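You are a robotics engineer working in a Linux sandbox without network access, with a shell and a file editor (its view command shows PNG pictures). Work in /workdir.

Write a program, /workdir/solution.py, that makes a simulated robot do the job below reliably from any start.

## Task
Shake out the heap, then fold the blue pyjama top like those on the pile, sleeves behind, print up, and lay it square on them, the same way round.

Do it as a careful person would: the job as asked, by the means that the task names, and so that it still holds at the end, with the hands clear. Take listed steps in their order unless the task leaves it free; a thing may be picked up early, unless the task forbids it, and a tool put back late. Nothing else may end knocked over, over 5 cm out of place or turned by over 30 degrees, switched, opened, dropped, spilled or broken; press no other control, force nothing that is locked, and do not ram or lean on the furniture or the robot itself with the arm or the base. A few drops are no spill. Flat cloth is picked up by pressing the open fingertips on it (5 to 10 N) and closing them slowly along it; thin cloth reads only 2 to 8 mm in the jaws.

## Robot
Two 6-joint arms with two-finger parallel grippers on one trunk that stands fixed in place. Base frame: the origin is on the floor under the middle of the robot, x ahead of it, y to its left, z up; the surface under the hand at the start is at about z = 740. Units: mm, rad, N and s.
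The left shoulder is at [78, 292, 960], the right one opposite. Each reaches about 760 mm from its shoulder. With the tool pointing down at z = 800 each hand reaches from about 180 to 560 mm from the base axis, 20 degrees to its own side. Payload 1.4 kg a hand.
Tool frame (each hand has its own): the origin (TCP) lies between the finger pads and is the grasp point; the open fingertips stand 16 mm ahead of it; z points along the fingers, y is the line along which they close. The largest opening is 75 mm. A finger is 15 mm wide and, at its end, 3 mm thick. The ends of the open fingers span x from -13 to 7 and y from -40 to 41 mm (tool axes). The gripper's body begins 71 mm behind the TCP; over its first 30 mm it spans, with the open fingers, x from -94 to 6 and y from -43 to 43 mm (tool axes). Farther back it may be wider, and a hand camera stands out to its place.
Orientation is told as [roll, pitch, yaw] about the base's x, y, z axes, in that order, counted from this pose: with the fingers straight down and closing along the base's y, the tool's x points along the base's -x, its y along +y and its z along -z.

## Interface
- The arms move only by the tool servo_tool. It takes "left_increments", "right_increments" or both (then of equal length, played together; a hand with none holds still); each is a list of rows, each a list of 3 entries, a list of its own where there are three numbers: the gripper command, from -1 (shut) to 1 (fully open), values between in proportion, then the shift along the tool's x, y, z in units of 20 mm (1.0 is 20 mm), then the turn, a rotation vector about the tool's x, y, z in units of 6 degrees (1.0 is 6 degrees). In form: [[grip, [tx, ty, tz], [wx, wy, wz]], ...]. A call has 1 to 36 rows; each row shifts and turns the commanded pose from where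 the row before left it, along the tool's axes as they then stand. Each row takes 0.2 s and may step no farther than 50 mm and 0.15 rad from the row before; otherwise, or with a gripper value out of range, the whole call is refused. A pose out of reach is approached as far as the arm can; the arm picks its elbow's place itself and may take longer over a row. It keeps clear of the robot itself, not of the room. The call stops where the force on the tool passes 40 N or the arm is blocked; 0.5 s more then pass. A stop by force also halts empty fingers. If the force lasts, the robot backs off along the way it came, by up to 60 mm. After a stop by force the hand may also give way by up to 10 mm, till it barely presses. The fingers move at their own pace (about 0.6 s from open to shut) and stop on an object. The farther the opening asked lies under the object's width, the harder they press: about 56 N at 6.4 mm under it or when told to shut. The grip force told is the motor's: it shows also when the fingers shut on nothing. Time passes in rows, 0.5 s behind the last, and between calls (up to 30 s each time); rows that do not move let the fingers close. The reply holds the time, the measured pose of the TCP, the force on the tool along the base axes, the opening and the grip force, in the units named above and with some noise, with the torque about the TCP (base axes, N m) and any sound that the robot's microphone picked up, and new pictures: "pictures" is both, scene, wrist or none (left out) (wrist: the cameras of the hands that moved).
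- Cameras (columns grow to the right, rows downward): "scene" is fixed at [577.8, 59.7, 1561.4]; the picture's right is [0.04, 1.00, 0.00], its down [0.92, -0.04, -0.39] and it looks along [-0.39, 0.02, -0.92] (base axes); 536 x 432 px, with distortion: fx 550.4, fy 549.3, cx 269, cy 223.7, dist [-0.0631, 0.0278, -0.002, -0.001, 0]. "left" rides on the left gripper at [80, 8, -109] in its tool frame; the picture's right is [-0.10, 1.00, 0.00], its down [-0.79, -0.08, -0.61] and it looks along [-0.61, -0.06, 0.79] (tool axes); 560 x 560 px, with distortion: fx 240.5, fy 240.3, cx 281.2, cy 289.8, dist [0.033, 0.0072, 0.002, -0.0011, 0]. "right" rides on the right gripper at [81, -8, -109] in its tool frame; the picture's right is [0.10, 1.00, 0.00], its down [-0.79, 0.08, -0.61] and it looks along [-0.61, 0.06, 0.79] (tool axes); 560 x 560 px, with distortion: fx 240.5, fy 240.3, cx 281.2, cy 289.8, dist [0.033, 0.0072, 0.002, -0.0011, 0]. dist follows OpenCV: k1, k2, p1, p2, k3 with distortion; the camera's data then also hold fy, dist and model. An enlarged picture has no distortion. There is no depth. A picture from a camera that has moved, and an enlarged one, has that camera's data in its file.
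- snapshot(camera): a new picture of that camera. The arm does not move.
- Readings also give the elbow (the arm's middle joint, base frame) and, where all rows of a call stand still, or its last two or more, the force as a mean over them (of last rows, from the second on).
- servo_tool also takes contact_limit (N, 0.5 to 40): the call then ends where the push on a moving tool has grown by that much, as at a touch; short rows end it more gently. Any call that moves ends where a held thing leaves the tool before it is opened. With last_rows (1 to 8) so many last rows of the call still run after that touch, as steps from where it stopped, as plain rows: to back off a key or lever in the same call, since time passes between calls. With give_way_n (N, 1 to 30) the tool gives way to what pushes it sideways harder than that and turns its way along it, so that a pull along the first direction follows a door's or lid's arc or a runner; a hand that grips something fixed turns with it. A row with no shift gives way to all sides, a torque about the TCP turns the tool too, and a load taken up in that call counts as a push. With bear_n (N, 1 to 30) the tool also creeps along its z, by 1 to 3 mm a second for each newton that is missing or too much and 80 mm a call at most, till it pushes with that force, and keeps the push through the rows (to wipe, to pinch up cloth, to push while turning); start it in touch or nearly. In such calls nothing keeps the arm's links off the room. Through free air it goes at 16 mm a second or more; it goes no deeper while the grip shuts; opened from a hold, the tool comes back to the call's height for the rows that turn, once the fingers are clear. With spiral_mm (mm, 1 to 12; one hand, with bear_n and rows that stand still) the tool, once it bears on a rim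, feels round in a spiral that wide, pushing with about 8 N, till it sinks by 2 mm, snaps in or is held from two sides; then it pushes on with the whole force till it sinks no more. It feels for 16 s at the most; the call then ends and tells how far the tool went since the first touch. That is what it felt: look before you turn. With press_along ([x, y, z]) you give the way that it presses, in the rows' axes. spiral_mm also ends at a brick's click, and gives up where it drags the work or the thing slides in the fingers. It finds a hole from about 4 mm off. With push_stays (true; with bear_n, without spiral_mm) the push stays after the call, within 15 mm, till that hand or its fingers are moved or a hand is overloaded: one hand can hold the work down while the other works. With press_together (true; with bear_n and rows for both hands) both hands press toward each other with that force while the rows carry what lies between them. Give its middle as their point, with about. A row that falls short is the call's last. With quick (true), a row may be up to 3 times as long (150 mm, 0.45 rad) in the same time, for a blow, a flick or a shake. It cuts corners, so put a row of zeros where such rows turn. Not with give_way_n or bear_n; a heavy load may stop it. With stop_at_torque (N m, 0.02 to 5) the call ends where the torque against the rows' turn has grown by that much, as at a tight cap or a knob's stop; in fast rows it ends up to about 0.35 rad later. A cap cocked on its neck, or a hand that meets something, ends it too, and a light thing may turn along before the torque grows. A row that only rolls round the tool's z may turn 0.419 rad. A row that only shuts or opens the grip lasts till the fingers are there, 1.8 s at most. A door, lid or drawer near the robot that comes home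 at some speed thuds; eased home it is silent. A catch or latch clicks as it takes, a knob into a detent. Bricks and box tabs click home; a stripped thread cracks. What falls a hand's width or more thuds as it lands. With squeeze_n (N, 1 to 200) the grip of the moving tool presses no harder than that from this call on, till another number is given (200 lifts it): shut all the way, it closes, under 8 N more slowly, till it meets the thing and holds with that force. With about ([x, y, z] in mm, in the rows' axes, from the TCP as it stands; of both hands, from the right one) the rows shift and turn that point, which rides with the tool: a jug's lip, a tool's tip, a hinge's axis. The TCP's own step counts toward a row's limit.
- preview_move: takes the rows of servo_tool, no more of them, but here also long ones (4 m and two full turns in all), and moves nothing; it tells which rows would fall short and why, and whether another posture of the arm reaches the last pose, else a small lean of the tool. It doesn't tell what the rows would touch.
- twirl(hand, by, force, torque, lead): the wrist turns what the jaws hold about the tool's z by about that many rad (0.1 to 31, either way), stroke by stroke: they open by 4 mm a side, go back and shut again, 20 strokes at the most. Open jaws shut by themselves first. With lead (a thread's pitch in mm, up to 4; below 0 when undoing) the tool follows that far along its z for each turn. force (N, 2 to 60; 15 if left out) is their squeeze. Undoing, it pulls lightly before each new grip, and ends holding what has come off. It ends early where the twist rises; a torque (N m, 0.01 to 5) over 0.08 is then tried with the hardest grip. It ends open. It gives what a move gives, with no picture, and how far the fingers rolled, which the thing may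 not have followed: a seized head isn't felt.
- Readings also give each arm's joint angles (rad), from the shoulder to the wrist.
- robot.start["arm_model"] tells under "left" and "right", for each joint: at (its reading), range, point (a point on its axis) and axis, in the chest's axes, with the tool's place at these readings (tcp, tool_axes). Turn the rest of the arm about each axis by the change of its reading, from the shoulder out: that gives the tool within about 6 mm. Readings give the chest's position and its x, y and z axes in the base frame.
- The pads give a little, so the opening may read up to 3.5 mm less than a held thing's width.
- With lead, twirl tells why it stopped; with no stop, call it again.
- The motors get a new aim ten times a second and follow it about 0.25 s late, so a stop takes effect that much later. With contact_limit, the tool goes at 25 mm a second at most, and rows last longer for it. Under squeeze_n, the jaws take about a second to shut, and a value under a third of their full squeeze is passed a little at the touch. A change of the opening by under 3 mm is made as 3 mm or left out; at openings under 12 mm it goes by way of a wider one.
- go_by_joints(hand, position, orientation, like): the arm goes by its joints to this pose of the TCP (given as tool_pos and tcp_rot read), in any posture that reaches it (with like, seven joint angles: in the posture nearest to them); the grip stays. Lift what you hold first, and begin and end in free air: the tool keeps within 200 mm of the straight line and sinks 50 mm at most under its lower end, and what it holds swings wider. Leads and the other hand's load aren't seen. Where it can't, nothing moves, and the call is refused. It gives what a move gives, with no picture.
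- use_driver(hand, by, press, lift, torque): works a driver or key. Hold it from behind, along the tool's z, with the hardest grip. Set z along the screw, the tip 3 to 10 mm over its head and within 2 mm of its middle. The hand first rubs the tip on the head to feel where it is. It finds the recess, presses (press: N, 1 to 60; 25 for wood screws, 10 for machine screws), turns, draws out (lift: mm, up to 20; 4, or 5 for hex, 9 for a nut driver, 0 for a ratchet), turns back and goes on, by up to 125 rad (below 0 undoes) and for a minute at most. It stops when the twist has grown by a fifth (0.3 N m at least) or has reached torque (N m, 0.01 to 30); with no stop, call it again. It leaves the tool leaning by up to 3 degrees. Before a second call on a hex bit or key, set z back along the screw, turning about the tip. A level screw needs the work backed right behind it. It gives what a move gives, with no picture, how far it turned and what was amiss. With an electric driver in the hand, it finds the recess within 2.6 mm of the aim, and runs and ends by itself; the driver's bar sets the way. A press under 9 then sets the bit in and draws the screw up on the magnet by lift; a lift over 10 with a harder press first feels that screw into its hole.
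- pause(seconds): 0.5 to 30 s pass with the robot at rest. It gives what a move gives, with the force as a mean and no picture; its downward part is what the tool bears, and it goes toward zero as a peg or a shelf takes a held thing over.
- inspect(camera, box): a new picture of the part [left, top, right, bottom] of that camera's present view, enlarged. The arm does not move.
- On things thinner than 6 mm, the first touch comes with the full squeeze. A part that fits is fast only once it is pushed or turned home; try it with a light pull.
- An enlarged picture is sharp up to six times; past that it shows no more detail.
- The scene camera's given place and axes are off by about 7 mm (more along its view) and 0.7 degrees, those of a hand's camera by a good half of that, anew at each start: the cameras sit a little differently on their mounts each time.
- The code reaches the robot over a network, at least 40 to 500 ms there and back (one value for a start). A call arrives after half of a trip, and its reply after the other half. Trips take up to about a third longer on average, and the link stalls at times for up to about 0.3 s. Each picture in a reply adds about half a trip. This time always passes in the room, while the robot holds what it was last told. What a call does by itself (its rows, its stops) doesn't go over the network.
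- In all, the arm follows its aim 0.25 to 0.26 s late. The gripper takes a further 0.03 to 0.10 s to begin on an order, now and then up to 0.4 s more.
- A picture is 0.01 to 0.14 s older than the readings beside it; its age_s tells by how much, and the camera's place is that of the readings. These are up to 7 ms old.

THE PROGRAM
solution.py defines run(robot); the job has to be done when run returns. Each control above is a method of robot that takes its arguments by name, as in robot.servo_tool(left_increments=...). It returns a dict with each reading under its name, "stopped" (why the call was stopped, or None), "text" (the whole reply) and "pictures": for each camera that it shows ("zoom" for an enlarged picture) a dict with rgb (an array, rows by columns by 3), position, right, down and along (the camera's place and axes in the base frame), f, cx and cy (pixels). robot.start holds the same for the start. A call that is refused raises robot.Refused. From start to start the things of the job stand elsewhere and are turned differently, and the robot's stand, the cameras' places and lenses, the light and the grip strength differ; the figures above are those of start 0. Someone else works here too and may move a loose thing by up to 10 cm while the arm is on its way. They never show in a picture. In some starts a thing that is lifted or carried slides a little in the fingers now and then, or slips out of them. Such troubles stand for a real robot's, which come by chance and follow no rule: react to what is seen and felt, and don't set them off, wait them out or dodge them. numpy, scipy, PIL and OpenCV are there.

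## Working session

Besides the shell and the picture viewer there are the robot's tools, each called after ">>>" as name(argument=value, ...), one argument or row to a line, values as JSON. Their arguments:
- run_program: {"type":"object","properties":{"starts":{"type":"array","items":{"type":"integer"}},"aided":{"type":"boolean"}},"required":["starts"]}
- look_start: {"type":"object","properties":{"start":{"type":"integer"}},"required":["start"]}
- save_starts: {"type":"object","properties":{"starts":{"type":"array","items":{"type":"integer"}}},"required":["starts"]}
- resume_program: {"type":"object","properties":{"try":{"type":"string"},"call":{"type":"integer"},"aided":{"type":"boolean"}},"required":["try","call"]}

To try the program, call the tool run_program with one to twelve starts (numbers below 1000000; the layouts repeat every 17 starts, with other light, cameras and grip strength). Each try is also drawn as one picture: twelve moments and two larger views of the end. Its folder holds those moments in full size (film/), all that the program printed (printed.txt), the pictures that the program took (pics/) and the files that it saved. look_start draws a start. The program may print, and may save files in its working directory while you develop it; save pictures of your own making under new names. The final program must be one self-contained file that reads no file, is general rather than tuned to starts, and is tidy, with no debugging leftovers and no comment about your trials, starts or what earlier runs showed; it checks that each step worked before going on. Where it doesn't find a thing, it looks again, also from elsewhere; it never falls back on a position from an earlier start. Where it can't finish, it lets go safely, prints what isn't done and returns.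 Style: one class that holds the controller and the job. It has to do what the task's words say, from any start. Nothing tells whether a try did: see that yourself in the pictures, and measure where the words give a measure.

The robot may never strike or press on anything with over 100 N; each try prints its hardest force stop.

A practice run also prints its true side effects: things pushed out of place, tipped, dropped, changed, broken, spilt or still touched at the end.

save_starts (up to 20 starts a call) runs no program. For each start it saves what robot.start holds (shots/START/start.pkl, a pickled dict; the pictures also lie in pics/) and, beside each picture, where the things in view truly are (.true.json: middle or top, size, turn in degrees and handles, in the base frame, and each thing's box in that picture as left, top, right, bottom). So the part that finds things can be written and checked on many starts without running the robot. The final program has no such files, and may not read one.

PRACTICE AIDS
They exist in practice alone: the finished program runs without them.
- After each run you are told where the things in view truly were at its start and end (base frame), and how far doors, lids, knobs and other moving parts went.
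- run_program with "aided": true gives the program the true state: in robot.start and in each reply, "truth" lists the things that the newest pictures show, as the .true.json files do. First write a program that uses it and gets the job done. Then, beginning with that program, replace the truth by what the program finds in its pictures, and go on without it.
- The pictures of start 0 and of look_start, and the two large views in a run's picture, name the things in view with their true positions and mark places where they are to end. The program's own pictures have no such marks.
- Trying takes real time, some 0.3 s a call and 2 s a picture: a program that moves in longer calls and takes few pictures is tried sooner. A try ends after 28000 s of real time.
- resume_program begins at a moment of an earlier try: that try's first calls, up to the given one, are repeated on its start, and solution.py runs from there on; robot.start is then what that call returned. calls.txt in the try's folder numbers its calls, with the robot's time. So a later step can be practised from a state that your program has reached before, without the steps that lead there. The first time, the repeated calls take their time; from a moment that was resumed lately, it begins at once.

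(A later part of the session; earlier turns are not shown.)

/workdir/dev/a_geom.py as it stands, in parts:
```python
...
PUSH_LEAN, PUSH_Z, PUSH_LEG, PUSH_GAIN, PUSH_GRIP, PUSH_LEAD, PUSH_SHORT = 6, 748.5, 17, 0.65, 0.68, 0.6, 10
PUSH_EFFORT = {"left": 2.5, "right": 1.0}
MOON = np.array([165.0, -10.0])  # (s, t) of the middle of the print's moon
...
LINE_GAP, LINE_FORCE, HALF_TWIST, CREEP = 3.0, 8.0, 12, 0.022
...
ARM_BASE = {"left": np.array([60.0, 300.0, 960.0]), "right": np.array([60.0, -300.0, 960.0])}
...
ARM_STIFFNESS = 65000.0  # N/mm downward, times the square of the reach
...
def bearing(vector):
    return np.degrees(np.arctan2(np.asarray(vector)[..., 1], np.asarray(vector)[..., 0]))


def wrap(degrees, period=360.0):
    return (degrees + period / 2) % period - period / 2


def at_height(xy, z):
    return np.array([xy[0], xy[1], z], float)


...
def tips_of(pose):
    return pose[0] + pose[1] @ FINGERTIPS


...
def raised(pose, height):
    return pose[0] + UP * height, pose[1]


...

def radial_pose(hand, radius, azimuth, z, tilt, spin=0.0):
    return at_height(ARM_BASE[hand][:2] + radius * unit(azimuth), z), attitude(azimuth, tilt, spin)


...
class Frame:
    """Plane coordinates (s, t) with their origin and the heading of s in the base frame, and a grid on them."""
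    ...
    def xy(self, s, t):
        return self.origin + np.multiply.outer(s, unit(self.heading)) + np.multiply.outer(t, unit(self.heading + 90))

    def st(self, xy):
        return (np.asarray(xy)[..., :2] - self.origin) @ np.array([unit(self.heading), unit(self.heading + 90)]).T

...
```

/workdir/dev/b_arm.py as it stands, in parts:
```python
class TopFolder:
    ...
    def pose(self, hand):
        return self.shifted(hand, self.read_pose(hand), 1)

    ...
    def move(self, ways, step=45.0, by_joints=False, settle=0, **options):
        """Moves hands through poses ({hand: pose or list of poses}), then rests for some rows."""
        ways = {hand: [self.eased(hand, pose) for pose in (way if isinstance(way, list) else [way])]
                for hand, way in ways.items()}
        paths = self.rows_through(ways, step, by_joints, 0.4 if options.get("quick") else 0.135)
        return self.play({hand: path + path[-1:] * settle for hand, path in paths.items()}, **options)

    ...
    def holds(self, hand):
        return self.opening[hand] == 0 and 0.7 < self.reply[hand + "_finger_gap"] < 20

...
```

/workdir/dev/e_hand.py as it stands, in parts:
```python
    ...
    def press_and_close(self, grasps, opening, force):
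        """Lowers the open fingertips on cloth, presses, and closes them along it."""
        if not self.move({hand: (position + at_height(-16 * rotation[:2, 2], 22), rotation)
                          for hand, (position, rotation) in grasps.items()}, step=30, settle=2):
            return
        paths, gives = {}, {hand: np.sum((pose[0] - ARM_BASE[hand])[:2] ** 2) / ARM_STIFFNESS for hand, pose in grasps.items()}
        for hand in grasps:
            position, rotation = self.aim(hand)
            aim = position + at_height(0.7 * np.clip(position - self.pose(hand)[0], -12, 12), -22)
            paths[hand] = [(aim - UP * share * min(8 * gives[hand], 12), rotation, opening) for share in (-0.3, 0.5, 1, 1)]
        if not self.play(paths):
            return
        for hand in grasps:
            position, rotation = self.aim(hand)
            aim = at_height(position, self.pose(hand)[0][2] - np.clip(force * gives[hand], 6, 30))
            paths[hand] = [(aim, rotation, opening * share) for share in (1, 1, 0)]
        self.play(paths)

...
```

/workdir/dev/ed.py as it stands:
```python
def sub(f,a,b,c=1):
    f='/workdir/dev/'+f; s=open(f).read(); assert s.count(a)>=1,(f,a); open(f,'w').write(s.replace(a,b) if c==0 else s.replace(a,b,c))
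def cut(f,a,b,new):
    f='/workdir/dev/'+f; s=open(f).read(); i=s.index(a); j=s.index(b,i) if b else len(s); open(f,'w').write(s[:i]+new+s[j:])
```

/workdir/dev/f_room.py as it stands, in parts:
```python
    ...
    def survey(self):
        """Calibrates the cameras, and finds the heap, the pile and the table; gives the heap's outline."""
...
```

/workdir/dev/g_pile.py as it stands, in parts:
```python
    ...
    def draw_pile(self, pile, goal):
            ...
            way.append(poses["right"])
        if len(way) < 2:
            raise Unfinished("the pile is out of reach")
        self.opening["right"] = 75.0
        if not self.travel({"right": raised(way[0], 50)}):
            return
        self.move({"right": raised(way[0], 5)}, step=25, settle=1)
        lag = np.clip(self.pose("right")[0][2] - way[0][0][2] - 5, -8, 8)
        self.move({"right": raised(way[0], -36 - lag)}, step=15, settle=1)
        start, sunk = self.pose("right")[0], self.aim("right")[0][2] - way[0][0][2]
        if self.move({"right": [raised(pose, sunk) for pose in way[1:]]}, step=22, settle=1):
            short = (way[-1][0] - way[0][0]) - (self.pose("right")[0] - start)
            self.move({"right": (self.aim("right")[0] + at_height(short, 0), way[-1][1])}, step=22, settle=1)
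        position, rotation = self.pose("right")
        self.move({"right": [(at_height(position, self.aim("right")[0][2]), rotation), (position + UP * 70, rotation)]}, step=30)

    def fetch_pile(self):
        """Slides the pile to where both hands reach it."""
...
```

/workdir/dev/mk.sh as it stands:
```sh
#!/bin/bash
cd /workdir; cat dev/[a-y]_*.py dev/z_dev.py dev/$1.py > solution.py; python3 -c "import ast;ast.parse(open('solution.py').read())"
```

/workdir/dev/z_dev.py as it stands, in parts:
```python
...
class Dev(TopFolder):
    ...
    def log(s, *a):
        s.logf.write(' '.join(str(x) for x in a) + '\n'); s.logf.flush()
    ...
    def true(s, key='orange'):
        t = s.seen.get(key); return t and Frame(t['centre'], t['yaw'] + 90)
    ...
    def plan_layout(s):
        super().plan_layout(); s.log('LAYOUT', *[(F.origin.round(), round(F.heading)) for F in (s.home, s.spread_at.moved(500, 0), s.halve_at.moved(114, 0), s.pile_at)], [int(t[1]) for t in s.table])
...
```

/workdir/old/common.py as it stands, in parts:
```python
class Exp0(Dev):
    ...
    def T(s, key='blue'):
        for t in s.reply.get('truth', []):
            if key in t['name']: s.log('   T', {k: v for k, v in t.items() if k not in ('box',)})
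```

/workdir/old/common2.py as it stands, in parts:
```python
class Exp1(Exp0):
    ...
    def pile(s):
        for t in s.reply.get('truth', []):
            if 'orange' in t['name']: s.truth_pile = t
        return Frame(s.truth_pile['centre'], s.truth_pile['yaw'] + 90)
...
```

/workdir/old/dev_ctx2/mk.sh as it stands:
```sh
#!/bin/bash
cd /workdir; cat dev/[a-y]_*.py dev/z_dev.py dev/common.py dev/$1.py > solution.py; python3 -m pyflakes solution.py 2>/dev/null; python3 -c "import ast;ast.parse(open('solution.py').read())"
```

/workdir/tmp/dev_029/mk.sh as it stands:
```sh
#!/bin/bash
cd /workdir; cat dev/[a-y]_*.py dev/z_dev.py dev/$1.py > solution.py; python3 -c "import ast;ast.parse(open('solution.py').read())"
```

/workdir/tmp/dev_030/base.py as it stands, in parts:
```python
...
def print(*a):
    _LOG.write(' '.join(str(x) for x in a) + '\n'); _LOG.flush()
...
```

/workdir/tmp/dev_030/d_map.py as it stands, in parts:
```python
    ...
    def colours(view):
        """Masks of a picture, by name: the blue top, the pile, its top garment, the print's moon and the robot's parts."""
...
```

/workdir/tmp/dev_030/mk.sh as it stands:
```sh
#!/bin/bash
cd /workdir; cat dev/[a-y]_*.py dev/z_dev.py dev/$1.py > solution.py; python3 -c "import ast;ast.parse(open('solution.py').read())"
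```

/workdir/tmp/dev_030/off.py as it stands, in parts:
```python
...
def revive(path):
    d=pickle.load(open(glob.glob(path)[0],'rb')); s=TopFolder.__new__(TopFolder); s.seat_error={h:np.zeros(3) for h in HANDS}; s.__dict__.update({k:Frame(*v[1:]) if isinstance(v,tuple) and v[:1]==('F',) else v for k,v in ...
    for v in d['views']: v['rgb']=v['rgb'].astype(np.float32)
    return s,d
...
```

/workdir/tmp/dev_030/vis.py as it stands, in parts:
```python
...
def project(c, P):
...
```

View /workdir/tmp/a.png

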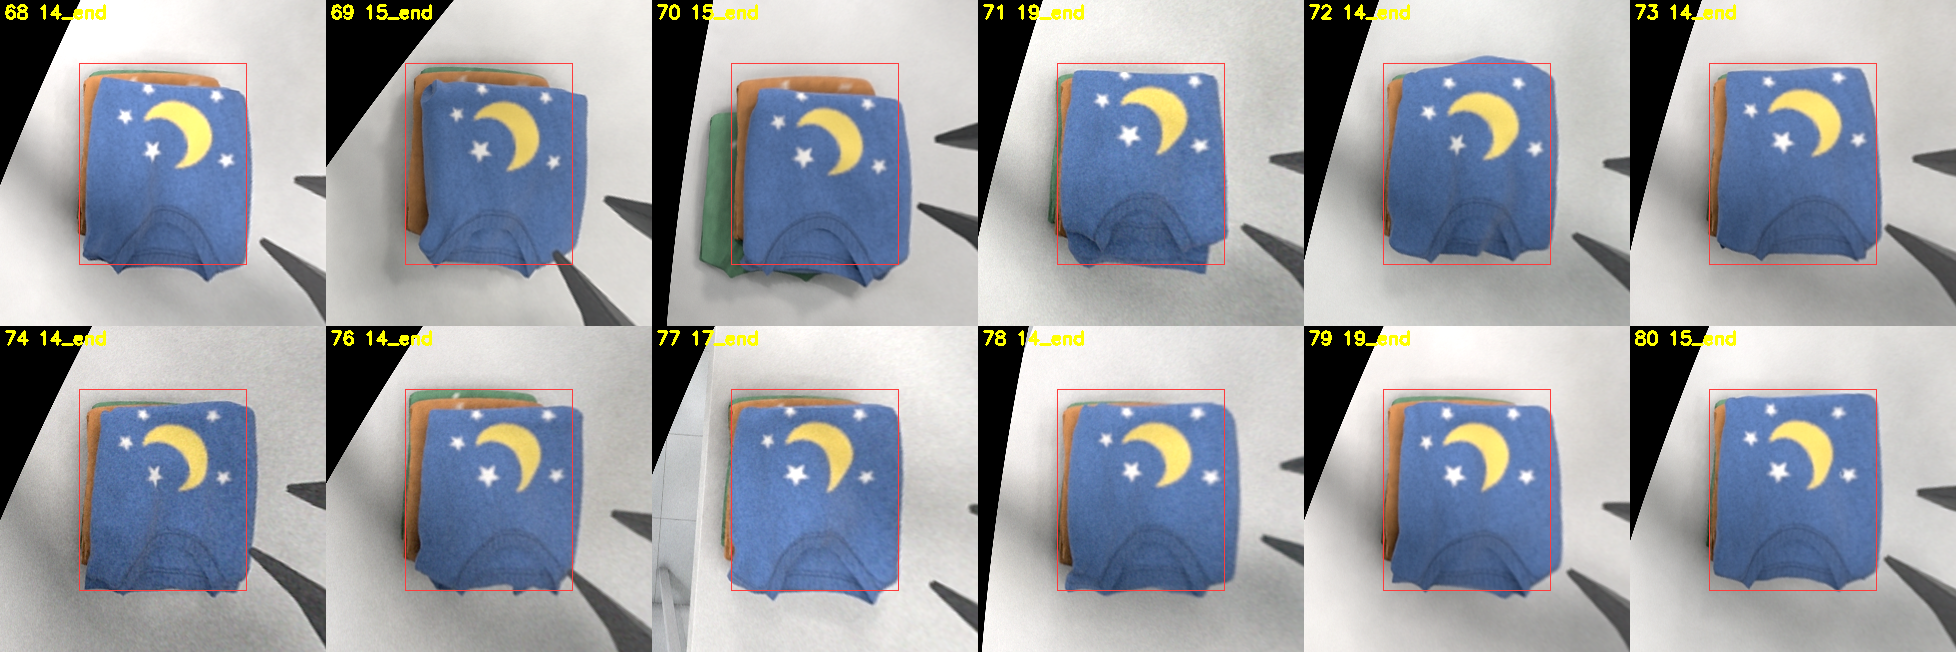

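```bash
cd /workdir; export OMP_NUM_THREADS=1; cat > tmp/tang2.py <<'E'
exec(open('/workdir/dev/off.py').read())
def reach(s,v,corner,name):
    c=s.pile.xy(*corner); F=Frame(c,bearing(c-v['position'][:2])-90*np.sign(corner[0]))
    u,z=np.meshgrid(np.arange(-70,71.),np.arange(745,835.))
    k=cv2.remap(s.colours(v)[name].astype(np.float32),*s.project(v,np.dstack([F.xy(u,0*u),z])),cv2.INTER_LINEAR).sum(0)>3
    return u[0][k].max(initial=-70)
R=[]
for f in sorted(sum([glob.glob('runs/%s_start*/*_lay.pkl'%r) for r in sys.argv[1].split(',')],[])):
    s,d=revive(f); t=d['truth']
    if 'orange' not in t: continue
    Q=Frame(t['orange']['centre'],t['orange']['yaw']+90); c=Q.st(np.array(t['blue']['corners'])); g=lambda a,b:c[np.argmax(c@(a,b))]
    creep=CREEP*Frame(s.pile.origin,s.pile.heading+wrap(s.home.heading-s.pile.heading)/2).st(s.home.origin)
    L,Rr=d['views']
    R.append([int(f.split('start')[1].split('/')[0]),*g(-1,1),*g(1,1),*g(-1,-1),*g(1,-1),*creep,reach(s,L,(-104,85),'top'),reach(s,L,(-104,85),'upper'),reach(s,Rr,(104,85),'top'),*s.pile.st(d['tips']['left']),*s.pile.st(d['tips']['right']),*Q.st(np.array(t['blue']['neck']))])
    if d.get('name','l10')=='l10': print(np.array(R[-1]).round().astype(int))
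R=np.array(R); print(R.mean(0)); print(R.std(0))
def fit(n,y,*x):
    X=np.c_[(np.ones(len(y)),)+x]; b=np.linalg.lstsq(X,y,rcond=None)[0]; print(n,'mean %.1f sd %.1f'%(y.mean(),y.std()),b.round(2).tolist(),'res %.1f'%(y-X@b).std())
dl=R[:,11]-R[:,12]; bR=R[:,13]
far=(R[:,1]+R[:,3])/2; near=(R[:,5]+R[:,7])/2; ft=(R[:,2]+R[:,4])/2; nt=(R[:,6]+R[:,8])/2
fit('far s',far,dl,bR); fit('near s',near,dl,bR); fit('mid s',(far+near)/2,dl,bR); fit('far t',ft,dl,bR); fit('near t',nt,dl,bR); fit('mid t',(nt+ft)/2,dl,bR)
fit('near s',near,(R[:,14]+R[:,16])/2); fit('near s',near,(R[:,14]+R[:,16])/2,dl,bR); fit('near t',nt,R[:,15],R[:,17])
E
python3 tmp/tang2.py 047
```

```text
[  68  -88   88  133   84 -106  -68  104  -89    3   -5  -19  -15   33  -74  -58   92  -72  111    2]
[  69  -93  100  126   96 -102  -58  105  -77   -3  -15    4   -4   36  -73  -42   86  -61  105   -2]
[ 70 -73  98 139  82 -86 -59 116 -88   4 -11 -31 -22  38 -73 -69  86 -65 121  -1]
[  71 -102   90  130   74 -109  -68  103  -84    3   -5    2   -3   32  -89  -64   69  -72   83   -1]
[  72 -109  100  106   87 -107  -67   87  -86    4   -6    2  -14    9  -86  -72   81  -70  103   16]
[  73 -114   82  108   95 -109  -70   93  -79    3   -9    2  -12   16  -86  -79   76  -65   96   21]
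[  74 -106   98  114   91 -105  -69  103  -90    1   -5   -6  -22   22  -78  -76   88  -70  101    2]
[ 76 -92 103 122  91 -97 -65 118 -54   1  -8 -11 -18  28 -84 -74  86 -65 104  18]
[  77  -95   68  131   81 -103  -77  115  -94    4   -3  -25  -12   29  -81  -71   86  -73  106   -4]
[ 78 -96  82 126  86 -99 -69 111 -89   5  -7 -20 -16  23 -79 -65  84 -70 103   3]
[  79  -94  100  129   89 -106  -50  104  -80    2   -8  -10  -18   32  -90  -82   75  -64  105   12]
[  80 -112   87  104   98 -113  -71   93  -81    4   -5   -3  -16   20  -95  -86   81  -70  103    2]
[  73.9  -97.2   94.   120.2   89.  -102.5  -67.4  103.6  -81.8    2.6   -7.3   -9.2  -14.9   26.5  -82.5  -70.3   81.9  -67.4  102.9    6.3]
[ 3.9 10.8  9.9 12.9  7.1  7.   6.2 10.2  8.9  2.2  3.1 10.6  5.9  8.9  6.8 11.5  6.   3.8  8.   7.5]
far s mean 11.5 sd 11.5 [-5.87, -0.51, 0.77] res 3.5
near s mean 0.6 sd 7.9 [-7.87, -0.34, 0.39] res 4.7
mid s mean 6.0 sd 9.2 [-6.87, -0.43, 0.58] res 3.3
far t mean 91.5 sd 6.7 [70.44, 0.71, 0.64] res 4.9
near t mean -74.6 sd 6.1 [-92.25, 0.49, 0.56] res 5.0
mid t mean 8.5 sd 5.7 [-10.91, 0.6, 0.6] res 4.1
near s mean 0.6 sd 7.9 [0.76, 0.66] res 6.8
near s mean 0.6 sd 7.9 [-7.38, 0.13, -0.32, 0.37] res 4.6
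near t mean -74.6 sd 6.1 [2.56, -0.01, 1.16] res 4.2
```

```bash
cd /workdir; grep -n -B6 -A12 "stopped" runs/047_start70/log.txt | cut -c1-260 | head -60
```

```text
63-t 127.4 real 552  | l [ 290  300 1090] e[-1  0  1] F[ 0 -1  1] g26.0
64-t 131.8 real 556  | r [  43 -607 1000] e[-2 -2  3] F[ 0 -2  2] g25.6
65-pile score 0.72 665
66-PILE right true [  49. -592.] -72.0 seen [-11.   -3.3] 0 green [-6.1  7.2] -3.0
67-t 135.4 real 560  | r [  41 -579  848] e[-3  0 -3] F[ 0 -4 -1] g74.4
68-t 136.6 real 561  | r [  41 -579  803] e[-3 -3  4] F[-1  0  3] g74.4
69:t 137.9 real 563 ['stopped in row 4 (right hand): the force on the tool passed its limit at 40 N (the readings are from after the stop); the commanded pose is now the measured one'] | r [  41 -579  759] e[-4 -7 39] F[ 1 -2  4] g74.4
70-t 145.4 real 572  | r [ 442 -219  797] e[-1 -5 -1] F[-5 -1  1] g74.4
71-t 146.4 real 574  | r [ 440 -222  797] e[ 1 -3 -1] F[-1  0  1] g74.4
72-t 147.8 real 576  | r [ 441 -225  867] e[ -3   0 -12] F[ 1  0 -2] g74.4
73-t 151.4 real 579  | r [ 400 -231 1024] e[ 2 -2 -9] F[ 0  0 -1] g74.4
74-pile score 0.65 666
75-PILE right true [ 396. -314.] -63.0 seen [-7.8  0.2] 0 green [ 43.5 -40.1] -4.0
76-t 154.9 real 584  | r [ 389 -307  848] e[3 0 6] F[3 0 2] g74.4
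77-t 156.1 real 585  | r [ 389 -307  803] e[ 4 -1  6] F[0 1 1] g74.4
78-t 157.8 real 587  | r [ 389 -307  757] e[ 6  0 32] F[-2  0 18] g74.4
79-t 159.8 real 590  | r [ 441 -222  756] e[-14 -18  34] F[-7 -6 15] g74.0
80-t 161.0 real 592  | r [ 461 -204  756] e[-19 -17  34] F[-6 -5 15] g74.4
81-t 162.6 real 594  | r [ 442 -221  861] e[-3 -2 -9] F[-3 -1 -2] g74.4
```

```bash
cd /workdir; for d in runs/04[3-7]_start*; do [ -f $d/log.txt ] && echo -n "$(basename $d): " && grep -h "^PILE" $d/log.txt | sed 's/.*green //' | awk '!s[$0]++' | head -7 | tr -d ' .' | tr '\n' ' ' | cut -c1-10 >/dev/null; python3 - "$d" <<'E'
import re,sys
L=[re.findall(r'green \[ *(\S+) +(\S+) *\] (\S+)',l) for l in open(sys.argv[1]+'/log.txt') if l.startswith('PILE')]
print(' '.join('(%d,%d,%d)'%tuple(round(float(x)) for x in l[0]) for l in L[:1]+L[2:5]+L[-1:] if l))
E
done
```

```text
043_start51: (-1,-1,-3) (-7,-2,-2) (-7,-2,-2) (-6,-2,-2) (0,-7,-2)
043_start52: (-4,1,-2) (-3,-2,-2) (-4,2,-2) (-4,2,-2) (-3,2,-4)
043_start53: (-6,7,-3) (-5,6,-2) (-5,6,-2) (-5,6,-2) (4,5,-4)
043_start54: (-6,7,-3) (-4,0,-3) (-4,0,-3) (-4,0,-3) (0,1,-3)
043_start55: (-6,7,-2) (-4,1,-3) (-4,1,-3) (-4,1,-3) (1,7,-3)
043_start56: (-2,-2,-2) (-12,-11,0) (-12,-11,0) (-12,-11,0) (-8,-2,-1)
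043_start58: (-5,1,-3) (1,9,-2) (-2,-2,-3) (-2,-2,-3) (0,1,-4)
043_start59: (-4,1,-2) (-26,-15,2) (-26,-15,2) (-26,-15,2) (-29,1,-14)
043_start60: (0,4,-2) (-5,1,-3) (1,9,-3) (1,9,-3) (4,1,-6)
043_start61: (0,6,-3) (-14,-12,2) (-14,-12,2) (-14,-12,2) (-8,4,-2)
043_start65: (-6,7,-3) (-1,3,-3) (-1,3,-3) (-1,3,-3) (3,9,-3)
043_start66: (-2,0,-3) (-4,1,-2) (-4,1,-2) (-4,1,-2) (-2,6,-3)
044_start55: 
045_start59: 
046_start55: 
047_start68: (-1,-1,-3) (-5,2,-3) (-5,2,-3) (-5,2,-3)
047_start69: (-4,1,-2) (-1,-2,-3) (-2,2,-2) (-2,2,-2) (-2,2,-2)
047_start70: (-6,7,-3) (44,-40,-4) (44,-39,-4) (44,-39,-4) (44,-39,-4)
047_start71: (-6,7,-3) (-4,-9,-1) (-4,-9,-1) (-4,-9,-1)
047_start72: (-6,7,-2) (-4,0,-2) (-4,0,-2) (-4,0,-2)
047_start73: (-2,-1,-2) (-4,0,-3) (-4,0,-3) (-4,0,-3)
047_start74: (0,5,-3) (-5,2,-3) (-5,2,-3) (-5,2,-3)
047_start76: (-4,1,-2) (-13,-1,-1) (-13,-1,-1) (-13,-1,-1)
047_start77: (0,4,-2) (-5,5,-1) (-1,0,-1) (2,4,-2) (2,4,-2)
047_start78: (0,6,-3) (-2,4,-3) (-2,4,-3) (-2,4,-3)
047_start79: (-3,0,-2) (-7,3,-3) (-5,1,-2) (-5,1,-2) (-5,1,-2)
047_start80: (-3,2,-2) (-4,-3,-2) (-4,-3,-2) (-4,-3,-2)
```

```bash
cd /workdir; for d in 043_start59 043_start61 043_start56 047_start76 047_start78; do echo == $d; awk '/^PILE/{n++} n==2' runs/$d/log.txt | cut -c1-170 | head -10; awk '/^PILE/{n++; if(n==3) print}' runs/$d/log.txt; done
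```

```text
== 043_start59
PILE right true [ 491. -574.] 26.0 seen [-19.6   2.7] 1 green [-4.   0.9] -2.0
t 142.3 real 630  | r [ 467 -580  849] e[-5 -2  5] F[-6  4 -1] g74.9
t 143.8 real 631  | r [ 468 -580  803] e[-2 -4  7] F[-9  5  1] g74.9
t 145.8 real 634  | r [ 468 -580  755] e[ 3 -7 38] F[ 5 -4 13] g74.9
t 151.3 real 642  | r [ 455 -219  755] e[ 29 -26  38] F[ 3 -6 16] g74.9
t 152.8 real 644  | r [ 428 -200  755] e[ 45 -21  40] F[ 5 -6 18] g74.9
t 154.9 real 648  | r [ 473 -220  865] e[-3 -3 -7] F[ 1 -1 -2] g74.9
t 158.4 real 651  | r [ 412 -231 1024] e[ 1 -3 -7] F[ 2  0 -1] g74.9
pile score 0.87 725
PILE right true [ 499. -227.] -43.0 seen [-11.8  -9. ] 0 green [-26.  -14.7] 2.0
== 043_start61
PILE right true [ 543. -655.] 18.0 seen [ 5.4 10.6] 3 green [-0.   6.3] -3.0
t 216.5 real 930  | r [ 478 -600  849] e[-3 -2  8] F[-6  4  1] g74.7
t 218.1 real 932  | r [ 479 -601  804] e[-2 -3  7] F[-9  7  1] g74.7
t 219.8 real 934  | r [ 479 -601  755] e[ 4 -7 33] F[ 1 -1 10] g74.4
t 225.6 real 941  | r [ 489 -177  755] e[ 23 -22  37] F[-1 -6 15] g74.4
t 227.0 real 943  | r [ 470 -162  755] e[ 34 -16  39] F[ 4 -4 15] g74.4
t 229.0 real 945  | r [ 505 -178  864] e[ -1  -2 -10] F[ 0 -1 -3] g74.7
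t 232.4 real 949  | r [ 396 -254 1029] e[ 2 -2 -8] F[-1  0 -2] g74.7
pile score 0.87 662
PILE right true [ 468. -265.] -65.0 seen [-8.7  6.8] 1 green [-14.4 -12. ] 2.0
== 043_start56
PILE right true [ 341. -684.] -10.0 seen [1.9 8.6] 1 green [-1.6 -2.3] -2.0
t 126.6 real 564  | r [ 341 -675  848] e[-4  0  3] F[-6  6 -1] g74.9
t 127.8 real 565  | r [ 341 -675  803] e[ 0 -5  8] F[0 0 2] g74.9
t 129.4 real 567  | r [ 341 -675  754] e[ 0 -6 37] F[-1  0 11] g74.9
t 135.0 real 574  | r [ 455 -231  754] e[ 25 -30  36] F[ 3 -6 18] g74.9
t 136.2 real 576  | r [ 430 -208  754] e[ 41 -25  38] F[ 4 -7 19] g74.5
t 137.9 real 579  | r [ 471 -233  862] e[-3 -2 -9] F[ 0 -1 -3] g74.9
t 140.9 real 582  | r [ 397 -244 1029] e[  1  -1 -11] F[ 1  0 -2] g74.9
pile score 0.85 706
PILE right true [ 473. -252.] -61.0 seen [-7.1  5.6] 1 green [-11.6 -10.7] 0.0
== 047_start76
PILE right true [ 491. -574.] 26.0 seen [-19.    0.2] 1 green [-4.   0.9] -2.0
t 141.2 real 591  | r [ 469 -582  849] e[-3 -3  3] F[ 1 -1  0] g74.5
t 142.6 real 592  | r [ 470 -582  803] e[-2 -3  6] F[-2  1  1] g74.5
t 144.5 real 594  | r [ 470 -582  756] e[ 1 -5 36] F[ 3 -3 13] g74.2
t 150.0 real 603  | r [ 455 -219  756] e[ 29 -25  37] F[ 4 -6 15] g74.2
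t 151.5 real 605  | r [ 428 -199  756] e[ 45 -20  39] F[ 3 -6 17] g74.2
t 153.6 real 608  | r [ 473 -218  864] e[-1 -2 -8] F[-1  0 -2] g74.5
t 157.1 real 612  | r [ 412 -231 1024] e[ 2 -2 -9] F[-1  0 -2] g74.5
pile score 0.89 719
PILE right true [ 497. -227.] -43.0 seen [-13.3  -8. ] 0 green [-12.8  -1. ] -1.0
== 047_start78
PILE right true [ 543. -655.] 18.0 seen [3.5 7.4] 2 green [-0.   6.3] -3.0
t 130.6 real 605  | r [ 476 -603  849] e[-3 -1  6] F[-5  3  0] g74.6
t 131.7 real 606  | r [ 477 -603  804] e[-2 -1  6] F[-5  3  2] g74.6
t 133.3 real 608  | r [ 477 -603  757] e[ 3 -5 32] F[ 3 -2  9] g74.5
t 138.9 real 616  | r [ 490 -176  756] e[ 22 -23  35] F[ 2 -6 15] g74.6
t 140.1 real 618  | r [ 472 -158  756] e[ 31 -16  37] F[ 4 -4 14] g74.4
t 141.9 real 621  | r [ 503 -174  863] e[-2 -2 -9] F[ 0  0 -2] g74.6
t 145.1 real 625  | r [ 396 -254 1029] e[ 2  0 -8] F[ 0  0 -2] g74.6
pile score 0.9 694
PILE right true [ 460. -263.] -69.0 seen [-6.3  8.8] 0 green [-1.7  3.9] -3.0
```

```bash
cd /workdir; cat > tmp/e.py <<'E'
exec(open('/workdir/dev/ed.py').read())
cut('g_pile.py','''        self.move({"right": raised(way[0], -36 - lag)}''','''        position, rotation = self.pose("right")
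        self.move({"right": [(at_height''','''        pressed = [raised(pose, -lag - min(DRAW_FORCE * give("right", pose), DRAW_DEPTH)) for pose in way]
        if self.move({"right": pressed[0]}, step=12, settle=1):
            start = self.pose("right")[0]
            if self.move({"right": pressed[1:]}, step=DRAW_STEP, settle=1):
                short = at_height((way[-1][0] - way[0][0]) - (self.pose("right")[0] - start), 0)
                self.move({"right": (pressed[-1][0] + short, way[-1][1])}, step=DRAW_STEP, settle=1)
''')
sub('a_geom.py','''def radial_pose(''','''def give(hand, pose):
    """How far (mm) an arm yields upward to each newton."""
    return np.sum((pose[0] - ARM_BASE[hand])[:2] ** 2) / ARM_STIFFNESS


def radial_pose(''')
sub('a_geom.py','''PUSH_EFFORT =''','''DRAW_FORCE, DRAW_DEPTH, DRAW_STEP = 20, 50, 22
PUSH_EFFORT =''')
sub('e_hand.py','''{hand: np.sum((pose[0] - ARM_BASE[hand])[:2] ** 2) / ARM_STIFFNESS for hand, pose in grasps.items()}''','''{hand: give(hand, pose) for hand, pose in grasps.items()}''')
sub('b_arm.py','0.7 < self.reply','0.3 < self.reply')
E
cat dev/ed.py; python3 tmp/e.py; sed -n 25,42p dev/g_pile.py; cat dev/exp20.py
```

```text
def sub(f,a,b,c=1):
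    f='/workdir/dev/'+f; s=open(f).read(); assert s.count(a)>=1,(f,a); open(f,'w').write(s.replace(a,b) if c==0 else s.replace(a,b,c))
def cut(f,a,b,new):
    f='/workdir/dev/'+f; s=open(f).read(); i=s.index(a); j=s.index(b,i) if b else len(s); open(f,'w').write(s[:i]+new+s[j:])
        self.opening["right"] = 75.0
        if not self.travel({"right": raised(way[0], 50)}):
            return
        self.move({"right": raised(way[0], 5)}, step=25, settle=1)
        lag = np.clip(self.pose("right")[0][2] - way[0][0][2] - 5, -8, 8)
        pressed = [raised(pose, -lag - min(DRAW_FORCE * give("right", pose), DRAW_DEPTH)) for pose in way]
        if self.move({"right": pressed[0]}, step=12, settle=1):
            start = self.pose("right")[0]
            if self.move({"right": pressed[1:]}, step=DRAW_STEP, settle=1):
                short = at_height((way[-1][0] - way[0][0]) - (self.pose("right")[0] - start), 0)
                self.move({"right": (pressed[-1][0] + short, way[-1][1])}, step=DRAW_STEP, settle=1)
        position, rotation = self.pose("right")
        self.move({"right": [(at_height(position, self.aim("right")[0][2]), rotation), (position + UP * 70, rotation)]}, step=30)

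    def fetch_pile(self):
        """Slides the pile to where both hands reach it."""
        self.park("left")
        seen = self.see_pile(self.pile)
class Exp(Dev):
    def work(s):
        s.survey(); s.plan_layout(); s.fetch_pile(); s.return_pile(False)
VAR = {}
```

```bash
cd /workdir; cat > tmp/e.py <<'E'
exec(open('/workdir/dev/ed.py').read())
cut('g_pile.py','''        pressed = [raised(pose, -lag''','''        position, rotation = self.pose("right")
        self.move({"right": [(at_height''','''        for force in (DRAW_FORCE, DRAW_FORCE / 2):
            pressed = [raised(pose, -lag - min(force * give("right", pose), DRAW_DEPTH)) for pose in way]
            if self.move({"right": pressed[0]}, step=12, settle=1):
                start = self.pose("right")[0]
                if self.move({"right": pressed[1:]}, step=DRAW_STEP, settle=1):
                    short = at_height((way[-1][0] - way[0][0]) - (self.pose("right")[0] - start), 0)
                    self.move({"right": (pressed[-1][0] + short, way[-1][1])}, step=DRAW_STEP, settle=1)
                break
''')
E
python3 tmp/e.py; cat > dev/exp23.py <<'E'
class Exp(Dev):
    def work(s):
        s.survey(); s.plan_layout(); s.fetch_pile()
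SLOW = dict(DRAW_STEP=11)
VAR = {k: SLOW for k in (127, 144, 129, 146, 107, 104)}
E
bash dev/mk.sh exp23
```

```text
(no output)
```

>>> run_program(
  starts=[59,110,127,144,61,112,129,146,56,107,70,104],
  aided=true,
)

```text
start 59: the program ran to its end; ended at 77 s after 20 calls; force stops 0; side effects: pyjama pile was pushed out of place; picture: runs/048_start59/film.png
truly, at the start (base frame, mm): blue pyjama top middle [493.0, 34.0, 771.0], its own corners (two of the hem, then the upper outer ends) [[421.0, 4.0, 741.0], [488.0, 35.0, 742.0], [572.0, -48.0, 741.0], [420.0, 90.0, 741.0]], the middle of its top edge [582.0, 36.0, 745.0], 21% lying open
truly, at the end (base frame, mm): blue pyjama top middle [493.0, 34.0, 771.0], its own corners (two of the hem, then the upper outer ends) [[421.0, 4.0, 741.0], [488.0, 35.0, 742.0], [572.0, -48.0, 741.0], [420.0, 90.0, 741.0]], the middle of its top edge [582.0, 36.0, 745.0], 21% lying open; folded orange pyjama top middle [509.0, -219.0, 771.0], turned -141.0 degrees; folded green pyjama top middle [502.0, -212.0, 750.0], turned -142.0 degrees

start 110: the program ran to its end; ended at 70 s after 20 calls; force stops 0; side effects: pyjama pile was pushed out of place; picture: runs/048_start110/film.png
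truly, at the start (base frame, mm): blue pyjama top middle [493.0, 34.0, 771.0], its own corners (two of the hem, then the upper outer ends) [[421.0, 4.0, 741.0], [488.0, 35.0, 742.0], [572.0, -48.0, 741.0], [420.0, 90.0, 741.0]], the middle of its top edge [582.0, 36.0, 745.0], 21% lying open
truly, at the end (base frame, mm): blue pyjama top middle [493.0, 34.0, 771.0], its own corners (two of the hem, then the upper outer ends) [[421.0, 4.0, 741.0], [488.0, 35.0, 742.0], [572.0, -48.0, 741.0], [420.0, 90.0, 741.0]], the middle of its top edge [582.0, 36.0, 745.0], 21% lying open; folded orange pyjama top middle [502.0, -225.0, 771.0], turned -144.0 degrees; folded green pyjama top middle [487.0, -215.0, 750.0], turned -144.0 degrees

start 127: the program ran to its end; ended at 75 s after 21 calls; force stops 0; side effects: pyjama pile was pushed out of place; picture: runs/048_start127/film.png
truly, at the start (base frame, mm): blue pyjama top middle [493.0, 34.0, 771.0], its own corners (two of the hem, then the upper outer ends) [[421.0, 4.0, 741.0], [488.0, 35.0, 742.0], [572.0, -48.0, 741.0], [420.0, 90.0, 741.0]], the middle of its top edge [582.0, 36.0, 745.0], 21% lying open
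truly, at the end (base frame, mm): blue pyjama top middle [493.0, 34.0, 771.0], its own corners (two of the hem, then the upper outer ends) [[421.0, 4.0, 741.0], [488.0, 35.0, 742.0], [572.0, -48.0, 741.0], [420.0, 90.0, 741.0]], the middle of its top edge [582.0, 36.0, 745.0], 21% lying open; folded orange pyjama top middle [507.0, -219.0, 771.0], turned -135.0 degrees; folded green pyjama top middle [505.0, -213.0, 750.0], turned -138.0 degrees

start 144: the program ran to its end; ended at 79 s after 21 calls; force stops 0; side effects: pyjama pile was pushed out of place; picture: runs/048_start144/film.png
truly, at the start (base frame, mm): blue pyjama top middle [493.0, 34.0, 771.0], its own corners (two of the hem, then the upper outer ends) [[421.0, 4.0, 741.0], [488.0, 35.0, 742.0], [572.0, -48.0, 741.0], [419.0, 90.0, 741.0]], the middle of its top edge [582.0, 36.0, 745.0], 21% lying open
truly, at the end (base frame, mm): blue pyjama top middle [493.0, 34.0, 771.0], its own corners (two of the hem, then the upper outer ends) [[421.0, 4.0, 741.0], [488.0, 35.0, 742.0], [572.0, -48.0, 741.0], [419.0, 90.0, 741.0]], the middle of its top edge [582.0, 36.0, 745.0], 21% lying open; folded orange pyjama top middle [504.0, -223.0, 771.0], turned -140.0 degrees; folded green pyjama top middle [492.0, -215.0, 750.0], turned -141.0 degrees

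start 61: the program ran to its end; ended at 63 s after 13 calls; force stops 0; side effects: pyjama pile was pushed out of place; picture: runs/048_start61/film.png
truly, at the start (base frame, mm): blue pyjama top middle [433.0, 95.0, 771.0], its own corners (two of the hem, then the upper outer ends) [[355.0, 85.0, 741.0], [427.0, 97.0, 742.0], [487.0, -4.0, 741.0], [376.0, 169.0, 741.0]], the middle of its top edge [519.0, 74.0, 745.0], 20% lying open
truly, at the end (base frame, mm): blue pyjama top middle [433.0, 95.0, 771.0], its own corners (two of the hem, then the upper outer ends) [[355.0, 85.0, 741.0], [427.0, 97.0, 742.0], [487.0, -4.0, 741.0], [376.0, 169.0, 741.0]], the middle of its top edge [519.0, 74.0, 745.0], 20% lying open; folded orange pyjama top middle [491.0, -260.0, 771.0], turned -149.0 degrees; folded green pyjama top middle [489.0, -256.0, 750.0], turned -152.0 degrees

start 112: the program ran to its end; ended at 60 s after 13 calls; force stops 0; side effects: pyjama pile was pushed out of place; picture: runs/048_start112/film.png
truly, at the start (base frame, mm): blue pyjama top middle [433.0, 95.0, 771.0], its own corners (two of the hem, then the upper outer ends) [[355.0, 85.0, 741.0], [427.0, 97.0, 742.0], [487.0, -5.0, 741.0], [376.0, 168.0, 741.0]], the middle of its top edge [519.0, 74.0, 745.0], 20% lying open
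truly, at the end (base frame, mm): blue pyjama top middle [433.0, 95.0, 771.0], its own corners (two of the hem, then the upper outer ends) [[355.0, 85.0, 741.0], [427.0, 97.0, 742.0], [487.0, -5.0, 741.0], [376.0, 168.0, 741.0]], the middle of its top edge [519.0, 74.0, 745.0], 20% lying open; folded orange pyjama top middle [488.0, -259.0, 771.0], turned -150.0 degrees; folded green pyjama top middle [463.0, -248.0, 750.0], turned -148.0 degrees

start 129: the program ran to its end; ended at 66 s after 14 calls; force stops 0; side effects: pyjama pile was pushed out of place; picture: runs/048_start129/film.png
truly, at the start (base frame, mm): blue pyjama top middle [433.0, 95.0, 771.0], its own corners (two of the hem, then the upper outer ends) [[355.0, 85.0, 741.0], [427.0, 97.0, 742.0], [487.0, -5.0, 741.0], [376.0, 168.0, 741.0]], the middle of its top edge [519.0, 74.0, 745.0], 20% lying open
truly, at the end (base frame, mm): blue pyjama top middle [433.0, 95.0, 771.0], its own corners (two of the hem, then the upper outer ends) [[355.0, 85.0, 741.0], [427.0, 97.0, 742.0], [487.0, -5.0, 741.0], [376.0, 168.0, 741.0]], the middle of its top edge [519.0, 74.0, 745.0], 20% lying open; folded orange pyjama top middle [489.0, -260.0, 771.0], turned -149.0 degrees; folded green pyjama top middle [487.0, -257.0, 750.0], turned -152.0 degrees

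start 146: the program ran to its end; ended at 67 s after 14 calls; force stops 0; side effects: pyjama pile was pushed out of place; picture: runs/048_start146/film.png
truly, at the start (base frame, mm): blue pyjama top middle [433.0, 95.0, 771.0], its own corners (two of the hem, then the upper outer ends) [[355.0, 85.0, 741.0], [427.0, 97.0, 742.0], [487.0, -4.0, 741.0], [376.0, 169.0, 741.0]], the middle of its top edge [519.0, 74.0, 745.0], 20% lying open
truly, at the end (base frame, mm): blue pyjama top middle [433.0, 95.0, 771.0], its own corners (two of the hem, then the upper outer ends) [[355.0, 85.0, 741.0], [427.0, 97.0, 742.0], [487.0, -4.0, 741.0], [376.0, 169.0, 741.0]], the middle of its top edge [519.0, 74.0, 745.0], 20% lying open; folded orange pyjama top middle [490.0, -256.0, 771.0], turned -148.0 degrees; folded green pyjama top middle [489.0, -252.0, 750.0], turned -151.0 degrees

start 56: the program ran to its end; ended at 56 s after 13 calls; force stops 0; side effects: pyjama pile was pushed out of place; picture: runs/048_start56/film.png
truly, at the start (base frame, mm): blue pyjama top middle [436.0, 78.0, 771.0], its own corners (two of the hem, then the upper outer ends) [[358.0, 70.0, 741.0], [431.0, 80.0, 742.0], [488.0, -23.0, 741.0], [381.0, 153.0, 741.0]], the middle of its top edge [521.0, 55.0, 745.0], 20% lying open
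truly, at the end (base frame, mm): blue pyjama top middle [436.0, 78.0, 771.0], its own corners (two of the hem, then the upper outer ends) [[358.0, 70.0, 741.0], [431.0, 80.0, 742.0], [488.0, -23.0, 741.0], [381.0, 153.0, 741.0]], the middle of its top edge [521.0, 55.0, 745.0], 20% lying open; folded orange pyjama top middle [490.0, -247.0, 771.0], turned -149.0 degrees; folded green pyjama top middle [488.0, -243.0, 750.0], turned -151.0 degrees

start 107: the program ran to its end; ended at 64 s after 14 calls; force stops 0; side effects: pyjama pile was pushed out of place; picture: runs/048_start107/film.png
truly, at the start (base frame, mm): blue pyjama top middle [436.0, 78.0, 771.0], its own corners (two of the hem, then the upper outer ends) [[358.0, 70.0, 741.0], [431.0, 80.0, 742.0], [488.0, -23.0, 741.0], [381.0, 153.0, 741.0]], the middle of its top edge [521.0, 55.0, 745.0], 20% lying open
truly, at the end (base frame, mm): blue pyjama top middle [436.0, 78.0, 771.0], its own corners (two of the hem, then the upper outer ends) [[358.0, 70.0, 741.0], [431.0, 80.0, 742.0], [488.0, -23.0, 741.0], [381.0, 153.0, 741.0]], the middle of its top edge [521.0, 55.0, 745.0], 20% lying open; folded orange pyjama top middle [493.0, -247.0, 771.0], turned -148.0 degrees; folded green pyjama top middle [491.0, -244.0, 750.0], turned -150.0 degrees

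start 70: the program ran to its end; ended at 60 s after 14 calls; force stops 0; side effects: pyjama pile was pushed out of place; picture: runs/048_start70/film.png
truly, at the start (base frame, mm): blue pyjama top middle [428.0, 15.0, 771.0], its own corners (two of the hem, then the upper outer ends) [[379.0, 75.0, 741.0], [427.0, 20.0, 742.0], [373.0, -85.0, 741.0], [461.0, 102.0, 741.0]], the middle of its top edge [456.0, -69.0, 745.0], 21% lying open
truly, at the end (base frame, mm): blue pyjama top middle [428.0, 15.0, 771.0], its own corners (two of the hem, then the upper outer ends) [[379.0, 75.0, 741.0], [427.0, 20.0, 742.0], [373.0, -85.0, 741.0], [461.0, 102.0, 741.0]], the middle of its top edge [456.0, -69.0, 745.0], 21% lying open; folded orange pyjama top middle [447.0, -260.0, 771.0], turned -164.0 degrees; folded green pyjama top middle [451.0, -253.0, 750.0], turned -167.0 degrees

start 104: the program ran to its end; ended at 67 s after 15 calls; force stops 0; side effects: pyjama pile was pushed out of place; picture: runs/048_start104/film.png
truly, at the start (base frame, mm): blue pyjama top middle [428.0, 15.0, 771.0], its own corners (two of the hem, then the upper outer ends) [[379.0, 75.0, 741.0], [427.0, 20.0, 742.0], [373.0, -85.0, 741.0], [461.0, 102.0, 741.0]], the middle of its top edge [456.0, -69.0, 745.0], 21% lying open
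truly, at the end (base frame, mm): blue pyjama top middle [428.0, 15.0, 771.0], its own corners (two of the hem, then the upper outer ends) [[379.0, 75.0, 741.0], [427.0, 20.0, 742.0], [373.0, -85.0, 741.0], [461.0, 102.0, 741.0]], the middle of its top edge [456.0, -69.0, 745.0], 21% lying open; folded orange pyjama top middle [454.0, -262.0, 771.0], turned -166.0 degrees; folded green pyjama top middle [458.0, -255.0, 750.0], turned -168.0 degrees
```

```bash
cd /workdir; for d in runs/048_start*; do echo -n "$(basename $d): "; python3 - "$d" <<'E'
import re,sys
L=[re.findall(r'green \[ *(\S+) +(\S+) *\] (\S+)',l) for l in open(sys.argv[1]+'/log.txt') if l.startswith('PILE')]
print(' '.join('(%d,%d,%d)'%tuple(round(float(x)) for x in l[0]) for l in L if l))
E
done; for d in 048_start112 048_start144; do echo == $d; awk '/^PILE/{n++} n>=2' runs/$d/log.txt | cut -c1-170 | head -24; done
```

```text
048_start104: (-6,7,-3) (-6,7,-3) (-6,6,-2)
048_start107: (-2,-1,-2) (-2,-1,-2) (-4,0,-2)
048_start110: (-4,1,-2) (-4,1,-2) (-17,-4,-1) (-17,-6,0)
048_start112: (0,6,-3) (0,6,-3) (-22,-16,2)
048_start127: (-4,1,-2) (-4,1,-2) (-6,4,-2) (-6,3,-3)
048_start129: (0,6,-3) (0,6,-3) (-4,0,-3)
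048_start144: (-4,2,-2) (-4,2,-2) (-15,-2,-1) (-14,-4,-1)
048_start146: (0,6,-3) (0,6,-3) (-4,1,-3)
048_start56: (-2,-2,-2) (-2,-2,-2) (-4,0,-2)
048_start59: (-4,1,-2) (-4,1,-2) (-10,1,-2) (-10,-1,-1)
048_start61: (0,6,-3) (0,6,-3) (-4,0,-3)
048_start70: (-6,7,-3) (-6,7,-3) (-6,6,-3)
== 048_start112
PILE right true [ 543. -655.] 18.0 seen [3.9 3.1] 1 green [-0.   6.3] -3.0
t 43.5 real 157  | r [ 475 -604  849] e[-1 -2  9] F[ 2 -1  2] g75.0
t 44.8 real 158  | r [ 476 -605  804] e[-1 -1  8] F[-2  0  1] g75.0
t 47.0 real 160  | r [ 476 -605  741] e[ 3 -5 47] F[-3  3 12] g74.8
t 52.8 real 166  | r [ 492 -173  740] e[ 34 -25  53] F[ 1 -7 18] g74.8
t 54.2 real 167  | r [ 461 -153  740] e[ 54 -18  55] F[ 5 -6 19] g74.6
t 56.4 real 169  | r [ 515 -170  865] e[-2 -2 -9] F[-1 -1 -2] g75.0
t 59.8 real 172  | r [ 396 -254 1029] e[ 1  0 -7] F[-1  0 -3] g75.0
pile score 0.86 668
PILE right true [ 488. -259.] -60.0 seen [-6.7  7.4] 1 green [-22.  -16.2] 2.0
== 048_start144
PILE right true [ 491. -574.] 26.0 seen [-17.7   4.2] 0 green [-3.6  1.8] -2.0
t 41.6 real 139  | r [ 469 -578  849] e[-3 -1  4] F[-6  4 -1] g74.9
t 43.0 real 140  | r [ 469 -578  803] e[-1 -2  8] F[ 1 -1  2] g74.9
t 45.2 real 142  | r [ 469 -578  741] e[ 1 -4 50] F[ 6 -5 17] g74.9
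t 49.7 real 146  | r [ 500 -397  740] e[ 14 -32  49] F[ 1 -6 16] g74.4
t 54.5 real 151  | r [ 455 -219  740] e[ 45 -35  53] F[ 4 -8 22] g74.9
t 56.5 real 153  | r [ 412 -188  740] e[ 73 -23  55] F[ 3 -8 23] g74.4
t 59.0 real 155  | r [ 484 -211  865] e[-2 -4 -8] F[-4 -1 -2] g74.9
t 62.4 real 158  | r [ 412 -231 1024] e[ 2 -3 -7] F[ 0  0 -2] g74.9
pile score 0.87 669
PILE right true [ 513. -222.] -39.0 seen [-15.  -10.1] 0 green [-15.1  -2. ] -1.0
t 66.6 real 162  | r [ 491 -222  848] e[ 0 -3  3] F[-5 -1  0] g74.9
t 68.0 real 163  | r [ 491 -222  803] e[ 2 -2  4] F[-8 -1  0] g74.9
t 70.0 real 164  | r [ 491 -222  744] e[ 8  1 45] F[ 2  0 17] g74.9
t 73.0 real 168  | r [ 453 -222  745] e[34  0 44] F[-4 -2 17] g74.9
t 74.5 real 170  | r [ 427 -221  745] e[58  1 44] F[ 5  0 18] g74.9
t 76.5 real 172  | r [ 485 -220  859] e[-4 -2 -8] F[ 2  0 -2] g74.9
t 78.5 real 174  | r [ 412 -231 1024] e[  1  -2 -10] F[ 0  0 -1] g74.9
pile score 0.88 658
PILE right true [ 504. -223.] -50.0 seen [-11.7 -10.4] 0 green [-13.8  -4.1] -1.0
```

```bash
cd /workdir; cat > dev/exp23.py <<'E'
class Exp(Dev):
    def work(s):
        s.survey(); s.plan_layout(); s.fetch_pile()
    def eased(s, hand, pose):
        return pose if getattr(s, 'drawing', 0) else super().eased(hand, pose)
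    def draw_pile(s, *a):
        s.drawing = 1; super().draw_pile(*a); s.drawing = 0
    def move(s, ways, **o):
        if o.get('step') == DRAW_STEP and SPLIT:
            for p in ways['right'] if isinstance(ways['right'], list) else [ways['right']]:
                ok = super().move({'right': p}, step=DRAW_STEP, pictures='wrist'); T, G = s.true(), s.true('green')
                s.log('DRAG', T.origin, T.heading, 'green', T.st(G.origin), G.heading - T.heading, 'tips', T.st(tips_of(s.pose('right'))), 'z', s.seen['orange']['centre'][2], np.round(s.pose('right')[1][:, 1], 2).tolist())
            return ok
        return super().move(ways, **o)
SPLIT = True
DEEP = dict(DRAW_DEPTH=70, SPLIT=False)
VAR = {k: DEEP for k in (144, 163, 180, 161, 178)}
E
bash dev/mk.sh exp23
```

```text
(no output)
```

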